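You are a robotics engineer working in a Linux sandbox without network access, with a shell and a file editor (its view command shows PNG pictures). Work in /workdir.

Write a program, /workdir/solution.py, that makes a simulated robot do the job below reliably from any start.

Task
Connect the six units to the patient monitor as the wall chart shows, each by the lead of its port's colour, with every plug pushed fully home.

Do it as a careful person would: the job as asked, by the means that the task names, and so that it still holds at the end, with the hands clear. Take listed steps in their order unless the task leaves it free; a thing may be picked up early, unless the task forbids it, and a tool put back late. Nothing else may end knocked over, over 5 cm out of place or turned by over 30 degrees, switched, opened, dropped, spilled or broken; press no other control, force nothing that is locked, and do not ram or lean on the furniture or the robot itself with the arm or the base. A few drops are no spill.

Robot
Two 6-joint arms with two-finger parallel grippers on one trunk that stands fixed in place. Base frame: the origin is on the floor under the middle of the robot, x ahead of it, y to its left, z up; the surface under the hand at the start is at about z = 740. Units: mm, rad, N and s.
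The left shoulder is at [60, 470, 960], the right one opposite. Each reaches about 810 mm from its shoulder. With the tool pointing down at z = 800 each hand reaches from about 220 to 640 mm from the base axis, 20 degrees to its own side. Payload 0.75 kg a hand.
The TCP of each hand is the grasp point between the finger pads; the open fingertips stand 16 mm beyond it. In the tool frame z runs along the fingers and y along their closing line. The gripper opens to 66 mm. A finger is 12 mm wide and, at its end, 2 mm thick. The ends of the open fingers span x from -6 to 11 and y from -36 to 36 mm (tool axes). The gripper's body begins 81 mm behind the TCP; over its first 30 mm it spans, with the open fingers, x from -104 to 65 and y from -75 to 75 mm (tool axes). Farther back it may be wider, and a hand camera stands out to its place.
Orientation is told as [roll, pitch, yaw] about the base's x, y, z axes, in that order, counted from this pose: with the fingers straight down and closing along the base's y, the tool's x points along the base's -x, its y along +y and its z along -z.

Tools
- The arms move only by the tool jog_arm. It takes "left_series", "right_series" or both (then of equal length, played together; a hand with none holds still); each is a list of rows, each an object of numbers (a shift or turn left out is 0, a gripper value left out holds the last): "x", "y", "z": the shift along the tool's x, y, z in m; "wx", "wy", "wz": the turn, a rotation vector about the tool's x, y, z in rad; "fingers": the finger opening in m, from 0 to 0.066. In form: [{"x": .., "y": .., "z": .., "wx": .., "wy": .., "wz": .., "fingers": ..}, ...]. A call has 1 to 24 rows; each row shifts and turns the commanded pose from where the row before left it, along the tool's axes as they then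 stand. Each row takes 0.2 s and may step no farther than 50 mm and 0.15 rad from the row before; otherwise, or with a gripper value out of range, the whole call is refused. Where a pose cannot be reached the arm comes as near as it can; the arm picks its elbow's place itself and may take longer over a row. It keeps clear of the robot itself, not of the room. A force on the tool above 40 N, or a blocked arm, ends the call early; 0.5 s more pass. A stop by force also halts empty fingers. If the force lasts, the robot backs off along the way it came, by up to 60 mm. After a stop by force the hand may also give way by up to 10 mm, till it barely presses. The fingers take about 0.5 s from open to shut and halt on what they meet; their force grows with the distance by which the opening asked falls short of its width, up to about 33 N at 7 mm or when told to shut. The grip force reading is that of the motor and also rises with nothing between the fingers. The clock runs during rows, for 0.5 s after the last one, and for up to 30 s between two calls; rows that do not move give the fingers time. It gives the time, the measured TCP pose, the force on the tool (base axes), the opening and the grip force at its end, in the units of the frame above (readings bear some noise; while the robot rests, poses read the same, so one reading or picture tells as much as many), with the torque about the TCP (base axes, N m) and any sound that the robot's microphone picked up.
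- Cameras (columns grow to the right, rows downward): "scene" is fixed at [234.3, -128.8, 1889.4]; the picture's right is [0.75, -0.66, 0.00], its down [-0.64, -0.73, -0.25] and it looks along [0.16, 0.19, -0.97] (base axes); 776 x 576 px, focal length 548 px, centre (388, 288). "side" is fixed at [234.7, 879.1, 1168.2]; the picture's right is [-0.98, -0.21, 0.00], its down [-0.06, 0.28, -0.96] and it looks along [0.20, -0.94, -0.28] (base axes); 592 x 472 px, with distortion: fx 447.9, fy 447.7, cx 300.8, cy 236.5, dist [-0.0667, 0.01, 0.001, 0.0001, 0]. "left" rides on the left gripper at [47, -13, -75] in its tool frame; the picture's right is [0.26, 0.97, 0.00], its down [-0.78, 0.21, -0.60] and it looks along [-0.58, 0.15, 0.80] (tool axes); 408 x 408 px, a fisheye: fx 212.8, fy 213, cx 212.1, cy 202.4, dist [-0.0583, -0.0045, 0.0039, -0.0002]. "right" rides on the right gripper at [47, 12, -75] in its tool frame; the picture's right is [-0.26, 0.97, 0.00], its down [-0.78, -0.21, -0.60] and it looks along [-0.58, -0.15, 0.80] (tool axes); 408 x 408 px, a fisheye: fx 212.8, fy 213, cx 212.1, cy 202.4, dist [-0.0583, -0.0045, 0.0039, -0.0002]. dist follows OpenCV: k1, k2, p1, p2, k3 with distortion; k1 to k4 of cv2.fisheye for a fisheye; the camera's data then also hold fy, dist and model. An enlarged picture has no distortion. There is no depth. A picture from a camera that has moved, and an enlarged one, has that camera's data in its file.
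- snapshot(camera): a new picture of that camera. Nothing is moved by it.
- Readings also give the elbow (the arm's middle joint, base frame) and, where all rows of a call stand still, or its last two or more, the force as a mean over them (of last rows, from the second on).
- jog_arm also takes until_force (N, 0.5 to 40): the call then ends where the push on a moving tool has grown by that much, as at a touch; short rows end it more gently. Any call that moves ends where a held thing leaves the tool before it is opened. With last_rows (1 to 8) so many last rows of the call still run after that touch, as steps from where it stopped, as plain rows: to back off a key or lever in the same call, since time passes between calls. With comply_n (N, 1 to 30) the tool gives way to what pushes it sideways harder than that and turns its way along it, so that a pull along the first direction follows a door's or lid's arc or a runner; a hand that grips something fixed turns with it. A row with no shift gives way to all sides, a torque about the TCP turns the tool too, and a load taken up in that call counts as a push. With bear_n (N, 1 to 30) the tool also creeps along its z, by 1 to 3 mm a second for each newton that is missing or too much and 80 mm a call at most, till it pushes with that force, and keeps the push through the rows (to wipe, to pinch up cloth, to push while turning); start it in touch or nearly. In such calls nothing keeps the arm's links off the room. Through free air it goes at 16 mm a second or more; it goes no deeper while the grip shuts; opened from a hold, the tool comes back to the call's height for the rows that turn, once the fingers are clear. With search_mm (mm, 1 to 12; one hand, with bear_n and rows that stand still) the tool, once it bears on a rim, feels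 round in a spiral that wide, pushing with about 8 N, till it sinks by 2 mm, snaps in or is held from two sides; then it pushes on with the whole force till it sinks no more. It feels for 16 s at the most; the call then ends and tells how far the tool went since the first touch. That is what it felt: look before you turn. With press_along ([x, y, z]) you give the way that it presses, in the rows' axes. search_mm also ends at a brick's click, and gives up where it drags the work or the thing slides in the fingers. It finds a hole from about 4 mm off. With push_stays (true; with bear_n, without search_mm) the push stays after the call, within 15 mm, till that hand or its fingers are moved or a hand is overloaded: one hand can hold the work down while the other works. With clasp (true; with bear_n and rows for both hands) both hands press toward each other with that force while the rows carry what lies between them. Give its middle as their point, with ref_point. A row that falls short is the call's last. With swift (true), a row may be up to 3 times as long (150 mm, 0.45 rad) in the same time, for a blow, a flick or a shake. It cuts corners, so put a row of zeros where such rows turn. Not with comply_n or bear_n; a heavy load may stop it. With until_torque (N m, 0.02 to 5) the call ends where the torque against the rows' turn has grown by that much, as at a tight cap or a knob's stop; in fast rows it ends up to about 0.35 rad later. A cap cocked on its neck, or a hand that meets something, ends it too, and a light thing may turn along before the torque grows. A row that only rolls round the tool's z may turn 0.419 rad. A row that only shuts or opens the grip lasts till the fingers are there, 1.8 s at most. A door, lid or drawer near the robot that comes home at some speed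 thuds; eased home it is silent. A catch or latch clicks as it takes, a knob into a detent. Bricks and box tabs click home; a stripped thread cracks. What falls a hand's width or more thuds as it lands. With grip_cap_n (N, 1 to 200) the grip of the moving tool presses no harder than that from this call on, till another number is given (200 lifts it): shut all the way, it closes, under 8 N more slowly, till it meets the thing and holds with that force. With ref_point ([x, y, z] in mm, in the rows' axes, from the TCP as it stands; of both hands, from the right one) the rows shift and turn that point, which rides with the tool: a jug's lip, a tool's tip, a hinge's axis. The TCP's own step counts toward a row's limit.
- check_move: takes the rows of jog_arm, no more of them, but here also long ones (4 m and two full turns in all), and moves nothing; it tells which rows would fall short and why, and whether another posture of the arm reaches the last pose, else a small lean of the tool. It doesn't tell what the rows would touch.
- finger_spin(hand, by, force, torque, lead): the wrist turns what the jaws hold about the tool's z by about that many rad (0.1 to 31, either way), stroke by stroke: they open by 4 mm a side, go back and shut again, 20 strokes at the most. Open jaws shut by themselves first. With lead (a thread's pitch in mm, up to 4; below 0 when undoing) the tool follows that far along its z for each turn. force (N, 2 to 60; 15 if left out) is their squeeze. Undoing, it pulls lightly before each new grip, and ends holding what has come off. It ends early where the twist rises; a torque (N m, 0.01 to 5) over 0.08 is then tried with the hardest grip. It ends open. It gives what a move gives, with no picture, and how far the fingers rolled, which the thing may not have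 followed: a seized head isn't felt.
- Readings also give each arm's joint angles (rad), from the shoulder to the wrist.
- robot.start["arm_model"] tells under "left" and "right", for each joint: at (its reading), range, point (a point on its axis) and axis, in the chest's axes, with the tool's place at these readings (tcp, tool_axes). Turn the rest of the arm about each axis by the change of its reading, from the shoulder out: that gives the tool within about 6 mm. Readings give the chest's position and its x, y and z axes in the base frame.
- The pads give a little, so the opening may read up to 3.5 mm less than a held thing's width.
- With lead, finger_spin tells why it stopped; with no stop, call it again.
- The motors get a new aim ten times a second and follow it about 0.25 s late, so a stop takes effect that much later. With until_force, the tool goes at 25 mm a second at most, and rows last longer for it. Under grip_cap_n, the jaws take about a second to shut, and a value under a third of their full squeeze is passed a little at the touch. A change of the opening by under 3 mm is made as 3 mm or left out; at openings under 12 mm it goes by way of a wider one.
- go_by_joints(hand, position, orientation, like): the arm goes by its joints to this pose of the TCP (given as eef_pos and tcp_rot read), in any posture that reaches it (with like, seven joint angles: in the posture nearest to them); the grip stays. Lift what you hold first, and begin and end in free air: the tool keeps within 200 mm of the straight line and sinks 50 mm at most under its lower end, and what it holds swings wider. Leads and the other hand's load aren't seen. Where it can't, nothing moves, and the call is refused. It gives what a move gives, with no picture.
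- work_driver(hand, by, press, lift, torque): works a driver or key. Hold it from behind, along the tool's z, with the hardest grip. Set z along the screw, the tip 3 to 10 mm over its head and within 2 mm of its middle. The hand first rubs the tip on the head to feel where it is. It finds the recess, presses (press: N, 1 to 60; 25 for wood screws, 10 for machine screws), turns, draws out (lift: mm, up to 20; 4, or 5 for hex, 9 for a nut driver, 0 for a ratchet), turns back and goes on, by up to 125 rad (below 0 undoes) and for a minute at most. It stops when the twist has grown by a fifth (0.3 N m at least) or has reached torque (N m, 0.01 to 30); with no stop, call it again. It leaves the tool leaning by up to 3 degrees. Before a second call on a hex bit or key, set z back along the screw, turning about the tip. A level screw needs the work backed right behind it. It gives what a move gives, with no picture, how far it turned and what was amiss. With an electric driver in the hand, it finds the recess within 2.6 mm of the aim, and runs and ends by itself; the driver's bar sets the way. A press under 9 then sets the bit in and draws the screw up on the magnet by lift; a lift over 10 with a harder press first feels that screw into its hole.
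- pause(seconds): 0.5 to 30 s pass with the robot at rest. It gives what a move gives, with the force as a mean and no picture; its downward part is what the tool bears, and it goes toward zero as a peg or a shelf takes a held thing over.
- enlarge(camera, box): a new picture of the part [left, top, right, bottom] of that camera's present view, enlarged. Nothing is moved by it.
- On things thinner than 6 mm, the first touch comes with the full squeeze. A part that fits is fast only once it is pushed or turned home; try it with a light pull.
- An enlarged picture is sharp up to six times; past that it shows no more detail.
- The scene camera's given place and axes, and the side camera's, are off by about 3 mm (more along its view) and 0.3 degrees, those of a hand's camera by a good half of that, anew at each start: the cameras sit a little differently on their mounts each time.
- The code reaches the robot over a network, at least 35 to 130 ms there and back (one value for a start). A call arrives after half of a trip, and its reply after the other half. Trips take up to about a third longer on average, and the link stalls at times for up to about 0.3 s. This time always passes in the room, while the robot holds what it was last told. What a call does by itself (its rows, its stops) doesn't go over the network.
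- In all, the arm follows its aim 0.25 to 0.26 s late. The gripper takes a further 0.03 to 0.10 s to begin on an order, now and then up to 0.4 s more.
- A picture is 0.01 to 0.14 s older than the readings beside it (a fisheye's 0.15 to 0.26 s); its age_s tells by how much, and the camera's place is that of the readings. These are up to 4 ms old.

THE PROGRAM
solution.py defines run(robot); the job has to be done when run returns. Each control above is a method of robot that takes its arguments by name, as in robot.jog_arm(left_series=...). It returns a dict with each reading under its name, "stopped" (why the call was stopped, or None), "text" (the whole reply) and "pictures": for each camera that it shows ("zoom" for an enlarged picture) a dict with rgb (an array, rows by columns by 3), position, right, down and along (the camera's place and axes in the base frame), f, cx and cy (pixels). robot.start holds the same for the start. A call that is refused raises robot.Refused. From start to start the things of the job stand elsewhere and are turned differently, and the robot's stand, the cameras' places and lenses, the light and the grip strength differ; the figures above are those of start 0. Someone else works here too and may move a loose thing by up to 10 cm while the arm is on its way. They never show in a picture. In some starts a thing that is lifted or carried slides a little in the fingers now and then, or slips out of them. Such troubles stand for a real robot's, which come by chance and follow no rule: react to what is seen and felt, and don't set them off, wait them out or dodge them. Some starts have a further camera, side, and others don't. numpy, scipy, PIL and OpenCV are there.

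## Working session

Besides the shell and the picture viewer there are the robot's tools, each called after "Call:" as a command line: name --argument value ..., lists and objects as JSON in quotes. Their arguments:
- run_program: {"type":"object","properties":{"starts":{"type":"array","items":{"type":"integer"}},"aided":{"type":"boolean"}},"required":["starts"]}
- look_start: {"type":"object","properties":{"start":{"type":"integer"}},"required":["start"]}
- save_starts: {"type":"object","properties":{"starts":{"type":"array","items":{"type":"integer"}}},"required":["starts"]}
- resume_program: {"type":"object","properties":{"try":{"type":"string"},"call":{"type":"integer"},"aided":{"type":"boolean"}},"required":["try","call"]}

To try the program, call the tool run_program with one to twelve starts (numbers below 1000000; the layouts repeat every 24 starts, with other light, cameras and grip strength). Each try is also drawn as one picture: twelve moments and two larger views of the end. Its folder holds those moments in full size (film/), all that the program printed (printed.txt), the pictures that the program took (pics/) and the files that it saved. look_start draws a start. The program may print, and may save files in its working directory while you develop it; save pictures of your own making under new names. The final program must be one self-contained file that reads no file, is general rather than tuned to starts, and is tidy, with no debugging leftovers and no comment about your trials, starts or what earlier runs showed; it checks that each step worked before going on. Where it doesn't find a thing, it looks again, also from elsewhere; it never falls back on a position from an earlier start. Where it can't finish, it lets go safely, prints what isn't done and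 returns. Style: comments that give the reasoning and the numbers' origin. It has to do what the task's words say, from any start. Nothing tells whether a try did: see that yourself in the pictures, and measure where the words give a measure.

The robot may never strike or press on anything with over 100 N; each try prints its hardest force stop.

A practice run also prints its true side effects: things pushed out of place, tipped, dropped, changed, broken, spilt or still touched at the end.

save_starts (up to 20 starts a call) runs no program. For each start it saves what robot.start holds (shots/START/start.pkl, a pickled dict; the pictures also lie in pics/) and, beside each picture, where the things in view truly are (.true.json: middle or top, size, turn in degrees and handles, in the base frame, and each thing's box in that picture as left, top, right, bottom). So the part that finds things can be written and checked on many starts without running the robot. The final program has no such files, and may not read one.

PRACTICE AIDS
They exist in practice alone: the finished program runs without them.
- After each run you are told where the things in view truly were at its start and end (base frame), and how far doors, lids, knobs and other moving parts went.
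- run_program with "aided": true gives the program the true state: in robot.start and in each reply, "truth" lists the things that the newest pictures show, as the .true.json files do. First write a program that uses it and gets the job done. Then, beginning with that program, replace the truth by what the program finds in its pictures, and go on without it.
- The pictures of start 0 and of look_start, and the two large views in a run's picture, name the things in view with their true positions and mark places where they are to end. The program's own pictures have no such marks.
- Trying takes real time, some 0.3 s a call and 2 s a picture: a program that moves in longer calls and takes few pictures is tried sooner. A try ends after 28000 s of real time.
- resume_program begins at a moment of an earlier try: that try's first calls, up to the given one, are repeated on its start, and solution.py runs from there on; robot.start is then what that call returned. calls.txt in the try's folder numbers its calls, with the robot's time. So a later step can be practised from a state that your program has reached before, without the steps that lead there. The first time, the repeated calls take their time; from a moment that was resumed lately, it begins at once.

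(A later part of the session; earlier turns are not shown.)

```bash
cd /workdir && ls && wc -l src/*.py
```

```text
an.py
an2.py
an3.py
arm.py
ba.py
base.py
build.py
dbg.py
e.py
ed.py
ev.sh
exp
expbase.py
g1.py
lay.py
mo.py
mont.py
near.py
ns.sh
nt.sh
old
pics
plan_view.py
plot.py
pv.py
rec.py
replay.py
runs
shots
show.py
solution.py
src
src_030
src_033
src_036
src_039
src_040
src_041
src_042
src_043
src_046
start0
strip.py
surveys.py
sv.py
t1.py
t10.py
t11.py
t12.py
t13.py
t14.py
t15.py
t16.py
t17.py
t18.py
t19.py
t2.py
t20.py
t21.py
t22.py
t23.py
t24.py
t25.py
t26.py
t27.py
t28.py
t29.py
t3.py
t30.py
t31.py
t32.py
t33.py
t34.py
t35.py
t36.py
t37.py
t38.py
t39.py
t4.py
t40.py
t41.py
t42.py
t43.py
t44.py
t45.py
t46.py
t47.py
t48.py
t49.py
t5.py
t50.py
t51.py
t52.py
t53.py
t54.py
t55.py
t56.py
t57.py
t58.py
t59.py
t6.py
t60.py
t61.py
t62.py
t63.py
t64.py
t7.py
t8.py
t9.py
tab.py
tr.py
v
vis.py
   194 src/m1_geom.py
   466 src/m2_vision.py
   243 src/m3_arm.py
   141 src/m4_room.py
   312 src/m5_scene.py
   488 src/m6_ways.py
   591 src/m7_job.py
  2435 total
```

```bash
cd /workdir && cat src/m7_job.py
```

```text
from m6_ways import *

# ---------------------------------------------------------------- the job
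USUAL_ORDER = 'orange', 'yellow', 'blue', 'red', 'black', 'green'  # on each side, from the units towards the robot
AIMS = ((0, 0), (0, 0), (0, 1.5), (0, -1.5))  # mm off the port's middle, try by try
# A tip that has found its hole slides in by 4 mm before its catch resists; the green one by 8, a jack by 12.
FOUND = {'yellow': 6., 'red': 2., 'blue': 2., 'green': 4., 'black': 2., 'orange': 6.}


class Askew(Trouble):
    """The plug sits in the fingers so that it cannot go on."""


def fuse(T, cov, fit):
    """The belief (T, cov) after a fit that started from it."""
    info, pull = fit.evidence()
    cov = np.linalg.inv(np.linalg.inv(cov) + info)
    return nudge(T, cov @ (pull + info @ offset(T, fit.pose))), cov


def close(A, B, shift, angle):
    d = offset(A, B)
    return norm(d[:3]) < shift and norm(d[3:]) < angle


def between_pads(held, opening):
    """The pads centre a plug and turn it along themselves. Shut to under 15 mm, they hold it by its broad faces."""
    axis = held[:3, 0]
    held = frame(turn(np.cross(axis, unit(axis * [1, 0, 1]))) @ held[:3, :3], held[:3, 3] * [1, 0, 1])
    return held if opening > 15 else rolled(squared(held, 0), -np.copysign(np.pi / 2, off_pads(held)))


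def crowded(view, plug):
    """Whether something lies where the fingertips shut on a plug: things have sharp edges, shadows have not."""
    P = apply(level(plug), lattice(np.r_[-9:8], np.r_[-21:-11, 12:22], [-4]).reshape(17, 2, 10, 3))
    light = np.log(view.sample(view.project(P), cv2.blur(view.rgb, (3, 3))) + 15)
    steps = np.hypot(light[2:, :, 1:-1] - light[:-2, :, 1:-1], light[1:-1, :, 2:] - light[1:-1, :, :-2]).max(-1)
    steps *= crosses_box(apply(inv(plug), view.eye), apply(inv(plug), P[1:-1, :, 1:-1]), [0, 0, 0], BODY + 2) > 1
    note('beside', np.sort(steps.ravel())[-10].round(2))  # DEV
    return (steps > .5).sum() >= 10


def crossed(view, plug, colour):
    """Whether a cable of a colour is seen over a plug, or close beside it, for more than a plug's width."""
    P = apply(level(plug), lattice(np.r_[-14:24], np.r_[-16:17], [BODY[2]]).reshape(38, 33, 3))
    seen = view.inside(view.project(P)) & ~view.behind_fingers(view.project(P), 5)
    return cv2.erode(np.float32(view.cover(P, colour, .4) * seen), np.ones((3, 3))).sum() > 60


class Job(Leads):
    def __init__(self, robot):
        super().__init__(robot)
        self.task = None    # (colour, device) of the plug in hand
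        self.target = None  # the pose of the plug that is being gone for
        self.proud = set()  # plugs that are in, but stand off their plates
        self.strayed = {}   # for each lead, whether it lay far from its own side when its turn came
        self.on_top = set()  # the leads that have been laid over others
        self.tugs = collections.Counter()

    def insist(self, step, *arguments):
        return any(self.attempt(step, *arguments) for _ in range(3))

    def prepare(self):
        """Whether both arms could be calibrated on the monitor; the units are then looked for."""
        for arm in self.arms:
            self.insist(arm.command, PARK)
        if not all(self.insist(self.calibrate, arm) for arm in self.arms):
            return False
        for side in (-1, 1, -1, 1):
            self.attempt(self.find_units, side)
        self.colours = [colour for colour in COLOURS if colour in self.devices]
        save(self)  # DEV
        return True

    def back_up_devices(self):
        """Of the units on one side, those that stand farthest out go first, as they are in the way of the others."""
        for _ in range(2):
            if self.attempt(self.back_up_monitor):
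                break
            self.attempt(self.find_device, 'blue', 'monitor')
        self.backed = self.devices['monitor']
        for colour in sorted(self.colours, key=lambda colour: (self.devices[colour][1, 3] * self.busy.side < 0,
                                                               -self.slack(colour))):
            note('slack', colour, '%.0f' % self.slack(colour))  # DEV
            if self.slack(colour) > 8:
                self.attempt(self.back_up, colour)

    def find_leads(self):
        fits = {colour: [] for colour in COLOURS}
        for y in self.busy.side * np.array([440, 240, 0, -240, -440]):
            self.overlook(y)
            for colour in COLOURS:
                self.spot_plugs(colour, fits[colour])
        if self.runs_into_unit('black'):
            self.draped.add('black')

    def draw_off(self, colour):
        """A loop that lies on top of a unit hangs across its port, and would catch on its corner."""
        save(self)  # DEV
        self.locate(colour)
        plug, way = self.way_off(colour)
        note('ROUND', colour, 'off', eul(plug).round(), way.arm.hand, np.round(way.grip), eul(way.spot)[[0, 1, 5]].round())  # DEV
        self.task = colour, 'monitor'
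        self.grasp(colour, self.hover(colour, plug, way), way)
        self.deliver(*self.task, way)
        self.on_top.add(colour)
        self.attempt(self.locate, colour)

    def lift_clear(self, colour, plugs):
        """A short lead that is linked with a long one would drag it across the table. Lifted, it sheds it."""
        save(self)  # DEV
        plug, way, path = self.way_aloft(colour, plugs)
        note('ROUND', colour, 'aloft', eul(plug).round(), way.arm.hand, np.round(way.grip), eul(way.spot)[[0, 1, 5]].round())  # DEV
        self.task = colour, 'monitor'
        self.grasp(colour, self.hover(colour, plug, way), way)
        way.arm.glide(raised(way.arm.pose, LIFT))
        way.arm.swing(path, stride=22, rest=3)
        self.set_down(*self.task, way)
        self.on_top.add(colour)
        self.strayed[colour] = False  # with the inner plug taken first, the other is not dragged
        self.attempt(self.locate, colour)

    def unlink(self):
        """Both short leads are looked at before either is moved, as one may come to lie across the other."""
        linked = {colour: self.linked_plugs(colour) for colour in SHORT if colour in set(self.colours) - self.on_top}
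        for colour in filter(linked.get, linked):
            self.lift_clear(colour, linked[colour])

    def sort_leads(self):
        """Puts the leads in the order that disturbs the others least: a lead drags the plugs that lie in its loop, and
        its cable comes to hang over those that lie between it and its ports. One that has been laid on top of another
        of its length would itself be dragged by that one.

        Else the short leads go first, as they end up inside the arcs of the long ones; then the side whose arm is
        farther from the monitor, as its plugs may have to be laid out for the other arm.
        """
        def within(corners, other):
            return sum(ramp(depth_in(corners, T), -25, 0) for T in self.loose[other]) if corners else 0

        harm, far_side = collections.Counter(), -np.sign(apply(self.bench, [-155, 0, 0])[1])
        for colour, other in itertools.permutations(self.colours, 2):
            length = 150 if colour in SHORT else 250  # of the lead, laid double
            loop = [apply(T, [x, 0, 0]) for T in self.loose[colour] for x in (0, -length)]
            harm[colour, other] += within(loop + self.arc(colour), other) + within(loop, other)
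            if colour in self.on_top and (colour in SHORT) == (other in SHORT):
                harm[other, colour] += 5 if colour in SHORT else 4 * within(loop, other)
        note('harm', {a[:3] + '>' + b[:3]: round(float(h), 1) for (a, b), h in harm.items() if h})  # DEV
        usual = sorted(self.colours, key=lambda c: (c not in SHORT and self.side(c) != far_side, USUAL_ORDER.index(c)))
        self.colours = min(itertools.permutations(usual),
                           key=lambda order: round(sum(harm[pair] for pair in itertools.combinations(order, 2)), 1))
        note('ORDER', self.colours)  # DEV

    def hover(self, colour, plug, way):
        """Goes over a plug and gives its pose as seen from there; a look from straight above cannot tell its roll."""
        self.travel(way.arm, way.q, opening=way.grip.opening(plug))
        fit = fit_loose(way.arm.view(plug[:3, 3], 40), colour, plug, self.behind_seats)
        note('standoff', fit.hits, '%.2f' % fit.share, eul(inv(plug) @ fit.pose).round(1), eul(fit.pose).round())  # DEV
        if fit.share < .5 or fit.hits < 45:
            raise Trouble(f'the {colour} plug is no longer where it was')
        return fit

    def grasp(self, colour, fit, way):
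        arm, grip = way.arm, way.grip
        plug, cov = fuse(fit.pose, spread(3, 3, 2, .1, .1, .1), fit)
        if crowded(fit.view, plug):
            grip = grip._replace(clear=max(grip.clear, OVER_CABLE))
        arm.glide(shifted(grip.pose(plug, self.table), 14 * grip.leaning(plug)[:3, 2]), rest=2, fingers=grip.opening(plug))
        fit = Fit(arm.view(plug[:3, 3], 26), plug, cov + spread(.7, .7, .7, .015, .015, .015), plug_model(colour))
        note('near', fit.hits, '%.2f' % fit.share, eul(inv(plug) @ fit.pose).round(1), eul(fit.pose).round(1))  # DEV
        self.shut_on(arm, colour, fit.pose if fit.share > .5 else plug, grip)
        self.loose[colour] = [T for T in self.loose[colour] if norm((T - plug)[:3, 3]) > 15]

    def reach_down(self, arm, tool):
        """Friction can take the hand 5 mm astray, so that a finger lands on the plug; it then comes down in steps."""
        def arrived():
            return arm.pose[2, 3] - tool[2, 3] < 5.5

        arm.creep(tool)
        if arrived():
            return close(arm.pose, tool, 1.3, .03) or arm.creep(tool)
        down = frame(turn([0, np.pi / 2, 0]), tool[:3, 3])
        arm.relax()
        Push(arm, inv(tool) @ down, down).line_up((30, 24, 19, 15, 10, 5, 0))
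        note('STEPWISE', eul(inv(tool) @ arm.pose).round(1))  # DEV
        if not arrived():
            raise Trouble('something lies under the fingers')

    def shut_on(self, arm, colour, plug, grip):
        """The pads give by 1 to 1.4 mm; less means that a cable is pinched too, and the plug is taken higher up. A body
        that is taken over its corners may roll onto its faces."""
        self.reach_down(arm, grip.pose(plug, self.table))
        held = inv(arm.pose) @ plug
        arm.grip(0)
        note('shut', arm.opening, 'of %.1f' % grip.width, grip.clear)  # DEV
        if arm.opening > grip.width - .85 and grip.clear < OVER_CABLE:
            arm.grip(grip.width + 5)
            return self.shut_on(arm, colour, plug, grip._replace(clear=OVER_CABLE))
        if not 11.5 < arm.opening < grip.width:
            raise Trouble(f'the fingers shut on {arm.opening:.0f} mm, not on the {colour} plug alone')
        arm.held = between_pads(held, arm.opening)

    def inspect(self, arm, colour):
        """Sees how the plug now sits in the fingers; gives whether that is much as it was."""
        view, before = arm.view(apply(arm.pose, arm.held[:3, 3]), 28), arm.held
        guess = between_pads(before, arm.opening)
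        rolls = [0] if abs(np.sin(2 * off_pads(guess))) < .12 else np.radians([0, -12, 12, -24, 24, -36, 36])
        fit = max((fit_held(view, colour, rolled(guess, roll)) for roll in rolls), key=lambda fit: fit.share)
        note('in hand', fit.hits, '%.2f' % fit.share, eul(inv(arm.held) @ inv(view.tool) @ fit.pose).round(1), arm.opening)  # DEV
        if arm.opening < 11 or fit.share < .6:
            raise Trouble(f'the {colour} plug is not seen in the fingers')
        arm.held = inv(view.tool) @ fit.pose
        return close(before, arm.held, 3, .05)

    def carry(self, arm, colour, options):
        """Takes the first of the options for carry_path that is free, and gives the last pose of it. The plug never
        sits quite as planned, so the way may come 3 mm closer to things than the plan did."""
        for option, leeway in itertools.product(options, (0, 3)):
            path = self.carry_path(arm, colour, arm.q, *option, leeway)
            if path:
                arm.swing(path, stride=30, rest=3)
                return option[2][-1]
        raise Askew(f'no free way for the {colour} plug')

    def let_go(self, arm):
        arm.relax()
        arm.grip(max(RELEASE_OPENING, min(arm.opening + 6, 40)))
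        arm.held = None
        ways_out = [raised(along(arm.pose, 0, 0, -back), up) for back, up in ((25, 25), (45, 0), (0, 40))]
        free = self.free(arm, 0, [arm.q])
        arm.glide(max(ways_out, key=lambda T: bool(path := arm.follow(arm.q, [T])) and free(np.array(path)).all()), rest=2)

    def set_down(self, colour, name, way):
        """Sets a held plug on the way's spot. There it is let go, or the hand pivots on it: in a grip of 3 N it cannot
        spring away, yet the table keeps it level. If it has tipped up all the same, the hand would meet the monitor, so
        the fingers open just enough for it to drop flat."""
        arm = way.arm
        held, goal, onward = self.landing(colour, arm.held, way.spot)
        arm.glide(self.carry(arm, colour, [(held, goal, onward)]) @ inv(held), rest=2)
        if not way.then:
            self.loose[colour].append(way.spot)
            return self.let_go(arm)
        plug = upright([*(arm.pose @ held)[:2, 3], self.table + BODY[2]], yaw_of(arm.pose @ held))
        tool = way.then.pose(plug, self.table)
        tool = shifted(tool, plug[:3, 0] * (apply(arm.pose - tool, PAD) @ plug[:3, 0]))
        arm.grip(0, 3)
        arm.glide(raised(tool, 2))
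        self.reach_down(arm, tool)
        arm.held = between_pads(inv(arm.pose) @ plug, arm.opening)
        note('pivoted', arm.opening, arm.reply[arm.hand + '_gripper_force'], eul(inv(tool) @ arm.pose).round(1))  # DEV
        arm.grip(0)
        self.inspect(arm, colour)
        if name == 'monitor' and (arm.pose @ arm.held)[2, 0] > .06:
            note('RESEAT')  # DEV
            arm.grip(way.then.width + 4)
            self.shut_on(arm, colour, plug, way.then)

    def tug(self, colour):
        """Draws a plug that cannot be found or grasped onto the open table by its cable. One that is not seen at all
        is taken to lie beyond the stretch of cable that is farthest from the other end."""
        self.tugs[colour] += 1
        ends = self.seats(colour) + self.loose[colour] or [self.port(colour, colour)]
        plug = self.target
        strands = self.strands(colour, (ends[-1] if plug is None else plug)[:3, 3])
        if plug is None and strands:
            last = max(strands, key=lambda T: norm((T - ends[0])[:3, 3]) - T[0, 3])
            plug = shifted(last, 50 * unit((last - ends[0])[:3, 3] * [1, 1, 0]))
        strand, way = self.way_by_cable(colour, self.floor() if plug is None else plug, strands)
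        note('TUG', colour, eul(plug).round(), eul(strand).round(), way.arm.hand, np.round(way.grip), eul(way.spot).round())  # DEV
        arm, move = way.arm, (way.spot - strand)[:3, 3]
        self.travel(arm, way.q, opening=22)
< truncated lines 271-318 >
...st or norm(arm.force) > 37 or norm(push.tip[1:]) > 6 and push.tip[0] > FOUND[colour] + 2:
                break
            if arm.snapped:
                length = 2
            elif made < 1.2 and force > 2 and push.tip[0] < FOUND[colour] + (force > 15):
                return False
            elif made < 1.5:
                force, length = force + (5 if force < 15 else 3), 1.5
            else:
                length = 4 if force < 12 else 1.5
        return arm.snapped or push.tip[0] > FOUND[colour]

    def leave(self, push, colour, name):
        """Lets go of a plug in its port; a tip that went deeper than it is long has slid the device."""
        self.devices[name] = along(self.devices[name], max(0, push.tip[0] - TIP[colour] - 1.5))
        self.home.add((colour, name))
        (self.proud.discard if push.arm.snapped else self.proud.add)((colour, name))
        self.let_go(push.arm)

    def plug_in(self, arm, colour, name):
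        for aim in AIMS:
            for _ in range(3):
                seat = self.carry(arm, colour, self.approaches(arm, arm.held, colour, name))
                if self.inspect(arm, colour):
                    break
            else:
                raise Askew(f'the {colour} plug keeps slipping')
            self.sight_port(arm, colour, name)
            save(self)  # DEV
            nose = along(for_port(colour, arm.held), BODY[0] + TIP[colour])
            push = Push(arm, nose, rolled(along(self.port(colour, name), 0, *aim), roll_of(seat)))
            push.line_up((GAP, 19, 14, 10, 6, 2))
            entered = self.press(push, colour, name)
            note('HOME' if arm.snapped else 'STUCK' if entered else 'MISSED', colour, name, push.tip.round(1), 'roll %.0f' % np.degrees(roll_of(seat)))  # DEV
            if entered:  # pulling back now would drag the device along
                self.leave(push, colour, name)
                return arm.snapped or self.check(colour, name)
            arm.view(apply(arm.pose, arm.held[:3, 3]), 40)  # DEV
            push.withdraw(GAP)
        raise Trouble(f'the {colour} plug did not go into the {label(name)}')

    def check(self, colour, name):
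        """Looks whether a plug sits against its plate. One that has not snapped in, or stands off in two looks, is
        pushed again; one whose colour is missing in two looks is no longer counted."""
        key, gone, off, pushes = (colour, name), 0, 0, 0
        for look in range(10):
            view = self.find_device(colour, name, (0, 60, -60)[look % 3])
            seat = along(self.port(colour, name), -BODY[0])
            fit = fit_seated(view, colour, seat)
            gap = -offset(seat, fit.pose)[0]
            body = view.cover(apply(fit.pose, lattice((-12, -9, -6, -3), (-5, 0, 5), [0])), colour, .75).mean()
            note('CHECK', colour, name, fit.hits, '%.2f' % fit.share, eul(inv(seat) @ fit.pose).round(1), '%.2f' % body)  # DEV
            if fit.share < .55:
                gone += body < .3
                if gone == 2:
                    return self.home.discard(key)
            elif gap < (1.9 if pushes else 1.4) and (pushes or key not in self.proud):  # at its catch: 2.3 mm or more
                return self.proud.discard(key)
            elif pushes == 5:
                return
            elif (off := off + 1) > 1 or key in self.proud:
                self.proud.add(key)
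                self.push_again(colour, name, fit, pushes)
                off, pushes = 0, pushes + 1

    def square_up(self, push, name):
        """Swings a unit by its plug, about the corner that bears on the rail, until it stands flush."""
        skew = self.skew(name)
        corner, steps = along(self.devices[name], DEPTH, -HALF_WIDTH * np.sign(skew)), int(abs(skew) / .05) + 1
        swing = corner @ upright([0, 0, 0], -skew / steps) @ inv(corner)
        for _ in range(steps):
            push.line, self.devices[name] = swing @ push.line, swing @ self.devices[name]
            push.step(.5, 7)
        push.step(.5, 12)
        push.line = along(push.line, 0, push.tip[1])
        note('SQUARED %.1f' % np.degrees(skew))  # DEV

    def push_again(self, colour, name, fit, count):
        """The arm whose shoulder is nearer the port's axis pushes straighter; at the monitor the arms take turns, as
        each cocks the plug its own way. A hand that cannot lean with a rolled plug takes it over its corners."""
        self.task, roll = (colour, name), np.degrees(roll_of(fit.pose))
        square = min((0, 90, -90), key=lambda across: abs(roll + across)) if colour in ROUND else 0
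        grips = [Grip(tilt, False, square - share * (roll + square), OVER_CABLE)
                 for share in (0, .5, 1) for tilt in (45, 52)]
        arms = sorted(self.arms, key=lambda arm: abs(apply(inv(level(fit.pose)), SHOULDER[arm.hand])[1]),
                      reverse=name == 'monitor' and count % 2 == 1)
        ways = [way for arm in arms for way, _ in self.grasps(fit.pose, grips, [arm])]
        if not ways:
            raise Trouble(f'the {colour} plug in the {label(name)} cannot be reached')
        arm, grip = ways[0].arm, ways[0].grip
        self.travel(arm, ways[0].q, opening=grip.opening(fit.pose))
        plug = Fit(arm.view(fit.pose[:3, 3], 35), fit.pose, spread(1.5, 1.5, 1.5, .05, .01, .01), plug_model(colour, True)).pose
        arm.glide(shifted(grip.pose(plug, self.table), 12 * grip.leaning(plug)[:3, 2]), rest=2)
        self.shut_on(arm, colour, plug, grip)
        nose = along(arm.held, BODY[0] + TIP[colour])
        tip = arm.pose @ nose
        push = Push(arm, nose, along(tip, -offset(self.port(colour, name), tip)[0]))
        if name != 'monitor' and abs(self.skew(name)) > .02 and push.strongest(HALF_WIDTH / DEPTH) < 40:
            self.square_up(push, name)
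        self.press(push, colour, name, 2 + 3 * count)
        note('AGAIN', colour[:3] + '/' + name[:3], 'home' if arm.snapped else 'stuck')  # DEV
        self.leave(push, colour, name)

    def pairs(self, colour, plugs):
        """(plug, device) in the order to be tried. A lead lies as a U and ends as one, so the left plug belongs in
        the left port. The monitor comes first, unless the lead has strayed: either way the other plug then trails on
        the side of its own port, and the two strands never cross. A long lead keeps to that order even with the wrong
        plug, or its other plug would end up under its own cable."""
        outward = np.mean([self.outward(colour, T) for T in plugs])
        strayed = self.strayed.setdefault(colour, outward < (20 if colour in SHORT else 190))
        names = [name for name in ('monitor', colour)[::-1 if strayed else 1] if (colour, name) not in self.home]
        if len(plugs) == 2:
            a, b = plugs
            lies_as_u = norm((a - b)[:3, 3]) < 100 and a[:3, 0] @ b[:3, 0] > 0
            a_is_left = np.cross((a + b)[:3, 0], (a - b)[:3, 3])[2] > 0 if lies_as_u else a[1, 3] > b[1, 3]
            plugs = [a, b] if a_is_left == (self.devices[names[0]][1, 3] > self.devices[names[1]][1, 3]) else [b, a]
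        return list(zip(2 * plugs, names) if colour in SHORT else zip(plugs, 2 * names[:1]))

    def way_down(self, arm, colour, name, pivot):
        arguments = colour, arm.pose @ arm.held, name, [(Way(arm, None, None), arm.held, arm.q)]
        return pivot and self.way_by_pivot(*arguments) or self.way_by_release(*arguments)

    def lift(self, arm, colour, name, spot=None):
        """Lifts a plug over the cables that hang from the ports; less, if none is in its way and it is either bound
        for a spot on the table or the first of a short lead."""
        line = np.linspace(arm.pose, self.port(colour, name) if spot is None else spot, 30)
        crosses = any(depth_in(arc, T) > -10 for arc in self.arcs() for T in line)
        low = spot is not None or colour in SHORT and not self.seats(colour)
        arm.glide(raised(arm.pose, LIFT if low and not crosses else PORT_HEIGHT + 5))

    def deliver(self, colour, name, way):
        """Takes a plug that has just been grasped along its way. One that the cable twists in the fingers is set down
        and gripped anew."""
        arm = way.arm
        self.lift(arm, colour, name, way.spot)
        for _ in range(3):
            try:
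                if way.spot is not None:
                    self.set_down(colour, name, way)
                    if not way.then:
                        return
                    self.lift(arm, colour, name)
                return self.plug_in(arm, colour, name)
            except Askew:  # pivoting mends neither a slide nor a grip by the wrong faces
                way = self.way_down(arm, colour, name, apply(inv(arm.held), PAD)[0] < 4 and arm.opening > 15)
                note('ASKEW', way and eul(way.spot).round())  # DEV
                if not way:
                    break
        raise Trouble(f'the {colour} plug sits askew in the fingers')

    def connect(self, colour):
        """Takes one of a lead's plugs to its port; or, where it cannot go there as it lies, to a better spot."""
        self.target = None
        if not self.attempt(self.settle, colour, colour) and (colour, colour) not in self.home:
            raise Trouble(f'the {colour} unit is not ready for its plug')
        pairs = self.pairs(colour, self.locate(colour))
        self.target = pairs[0][0]
        if self.under_cables(self.target[:3, 3], 15) and self.tugs[colour] < 2:  # the hand would lift that cable too
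            return self.tug(colour)
        # A long lead that has strayed was dragged by its loop, and may still be hooked round another. Taking one plug
        # 440 mm out draws the other through.
        hooked = self.strayed[colour] and colour not in SHORT and not self.seats(colour)
        for plug, name in pairs:
            self.task = colour, name
            for _ in range(3):
                self.target = plug
                way = hooked and self.way_by_pivot(colour, plug, name, beyond=440) or self.way(colour, plug, name)
                if not way:
                    break
                note('WAY' if way.spot is None else 'ROUND', colour, name, eul(plug).round(), way.arm.hand, np.round(way.grip), '' if way.spot is None else eul(way.spot)[[0, 1, 5]].round(), 'pivot' * bool(way.then))  # DEV
                fit = self.hover(colour, plug, way)
                if self.tugs[colour] < 2 and any(crossed(fit.view, fit.pose, c) for c, _ in self.home if c != colour):
                    note('CROSSED')  # DEV
                    return self.tug(colour)
                if close(plug, fit.pose, 10, .17):
                    self.grasp(colour, fit, way)
                    return self.deliver(colour, name, way)
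                plug = fit.pose
        self.target = pairs[0][0]
        raise Trouble(f'the {colour} plug lies out of reach')

    def recover(self):
        """Frees the hand after trouble: a plug that is still held is laid on the open table."""
        arm = self.busy or self.arms[0]
        arm.relax()
        if arm.held is not None and arm.opening > 11:
            colour, name = self.task
            tip = apply(inv(self.port(colour, name)) @ arm.pose @ arm.held, [BODY[0] + TIP[colour], 0, 0])
            if tip[0] > FOUND[colour] + 2 and norm(tip[1:]) < 8:
                self.home.add(self.task)
                self.proud.add(self.task)
                self.let_go(arm)
                return self.check(colour, name)
            arm.grip(0)
            way = self.way_down(arm, colour, name, False) or next((
                Way(arm, None, None, spot) for spot, _ in self.spots(colour, arm.pose @ arm.held, name)
                if self.carry_path(arm, colour, arm.q, *self.landing(colour, arm.held, spot), 3)), None)
            if way:
                return self.set_down(colour, name, way)
        if arm.pose[2, 3] < self.table + 60 or arm.opening < 20:
            self.let_go(arm)

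    def attempt(self, step, *arguments):
        """Whether a step went through; if not, the hand is freed."""
        try:
            step(*arguments)
            return True
        except Trouble as trouble:
            trouble_seen(self, trouble)  # DEV
        for _ in range(3):
            try:
                self.recover()
                break
            except Trouble as further:
                note('FURTHER', further)  # DEV
        return False

    def take_stock(self, colour):
        """A lead that does not go straight in may have dragged others, and with them what they are plugged into."""
        for other in sorted(self.colours, key=lambda other: -self.busy.side * self.devices[other][1, 3]):
            if (other, other) in self.home and other != colour:
                self.attempt(self.find_device, other, other)
        self.attempt(self.settle, colour, 'monitor')

    def connect_lead(self, colour):
        """Two troubles in a row mean that the plug lies badly, so it is then drawn elsewhere by its cable."""
        troubles = 0
        for _ in range(9):
            before = len(self.seats(colour))
            if before == 2:
                return
            save(self)  # DEV
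            troubles = 0 if self.attempt(self.connect, colour) else troubles + 1
            self.rounds[colour] = (self.rounds[colour] + 1) * (len(self.seats(colour)) == before)
            if troubles >= 2 and len(self.seats(colour)) < 2:
                save(self)  # DEV
                self.attempt(self.tug, colour)
            if troubles or len(self.seats(colour)) == before and self.home:
                self.take_stock(colour)

    def connect_all(self):
        """A lead may catch on one that is in already, so at the end every plug is looked at once more."""
        for _ in range(3):
            for colour in self.colours:
                self.connect_lead(colour)
            save(self)  # DEV
            self.attempt(self.settle, 'blue', 'monitor')
            for key in sorted(self.home, key=lambda key: -self.busy.side * self.port(*key)[1, 3]):
                self.attempt(self.check, *key)
            if len(self.home - self.proud) == 2 * len(self.colours):
                return

    def finish(self):
        for arm in sorted(self.arms, key=lambda arm: arm is not self.busy):
            if arm.held is not None:
                self.attempt(self.let_go, arm)
            self.insist(self.travel, arm, PARK)
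        for colour in COLOURS:
            for name in ('monitor', colour):
                if (colour, name) not in self.home - self.proud:
                    print(f'Not done: the {colour} lead is not home in the {label(name)}.')


def run(robot):
    job = Job(robot)
    if job.prepare():
        job.insist(job.find_leads)
        for colour in sorted(job.draped.intersection(job.colours)):
            job.insist(job.draw_off, colour)
        job.insist(job.unlink)
        job.back_up_devices()
        job.sort_leads()
        job.connect_all()
    job.finish()
```

```bash
cd /workdir && sed -n 268,322p src/m7_job.py
```

```text
        note('TUG', colour, eul(plug).round(), eul(strand).round(), way.arm.hand, np.round(way.grip), eul(way.spot).round())  # DEV
        arm, move = way.arm, (way.spot - strand)[:3, 3]
        self.travel(arm, way.q, opening=22)
        for height in (20, 8):
            middle = raised(strand, 2.5 - BODY[2])[:3, 3]
            seen = [apply(inv(strand), T[:3, 3]) for T in find_shapes(arm.view(middle, 35), CABLE_SHAPE, colour, middle, 40, self.hidden)
                    if abs(T[:3, 0] @ strand[:3, 0]) > .8]
            if seen:
                strand = along(strand, 0, min(seen, key=norm)[1])
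            elif height == 20:
                raise Trouble(f'the {colour} cable is no longer where it was')
            arm.glide(raised(way.grip.pose(strand, self.table), height), rest=2)
        self.reach_down(arm, raised(way.grip.pose(strand, self.table), -1.5))
        arm.grip(0)
        note('cable', arm.opening)  # DEV
        held, goal, onward = self.landing(colour, inv(arm.pose) @ strand, shifted(strand, move))
        arm.glide(raised(arm.pose, LIFT))
        arm.glide(raised(self.carry(arm, colour, [(held, goal, onward)]) @ inv(held), 6), rest=2)
        self.let_go(arm)

    def sight_port(self, arm, colour, name):
        def covered(view, P):
            T = inv(view.tool @ arm.held)
            return self.behind_seats(view, P) | (crosses_box(apply(T, view.eye), apply(T, P), [0, 0, 0], BODY + 1) < 1)
        for side, up in ((0, 0), (18, 10), (0, 25), (-36, 0)):  # plug, finger or cable may hide the plate
            if side or up:
                arm.glide(raised(along(arm.pose, 0, arm.side * side), up), rest=3)
            view = arm.view(self.port(colour, name)[:3, 3], 60 if name == 'monitor' else 40)
            if self.sight(view, colour, name, 30, covered):
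                return
        raise Trouble(f'the {colour} port of the {label(name)} was not seen')

    def press(self, push, colour, name, daring=2):
        """Pushes a plug in, harder whenever it stalls, until it is home, the device gives way or the hand is about to
        touch the monitor. Gives whether its tip found the hole. It snaps 2 mm before it is home."""
        # A unit that stands askew bears on the rail by one corner; a push towards that corner does not turn it, and
        # one that slants past its corners would swing it round. From 20 N on it would rear up, so it is held down.
        light = name != 'monitor'
        skew = self.skew(name) * light
        slant = -HALF_WIDTH / DEPTH * np.sign(skew) * ramp(abs(skew), .02, .06)
        most = min(36, push.strongest(HALF_WIDTH / DEPTH) + daring) if light else 36
        note('skew %.1f most %.0f' % (np.degrees(skew), most))  # DEV
        arm, force, length = push.arm, 2, 4
        monitor = [box(self.devices['monitor'], *MONITOR, 0)]
        while force < most and push.tip[0] < 100 and clearance(arm, arm.q, monitor, arm.opening)[0] > .5:
            last = arm.snapped
            try:  # the lead for the next step presses too, and the robot stops at a reading of 40 N
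                made = push.step(length if norm(arm.force) < 28 else .5, force, slant, light * max(0, force - 14) / 4)
            except Trouble:
                break
            if last or norm(arm.force) > 37 or norm(push.tip[1:]) > 6 and push.tip[0] > FOUND[colour] + 2:
                break
            if arm.snapped:
                length = 2
            elif made < 1.2 and force > 2 and push.tip[0] < FOUND[colour] + (force > 15):
```

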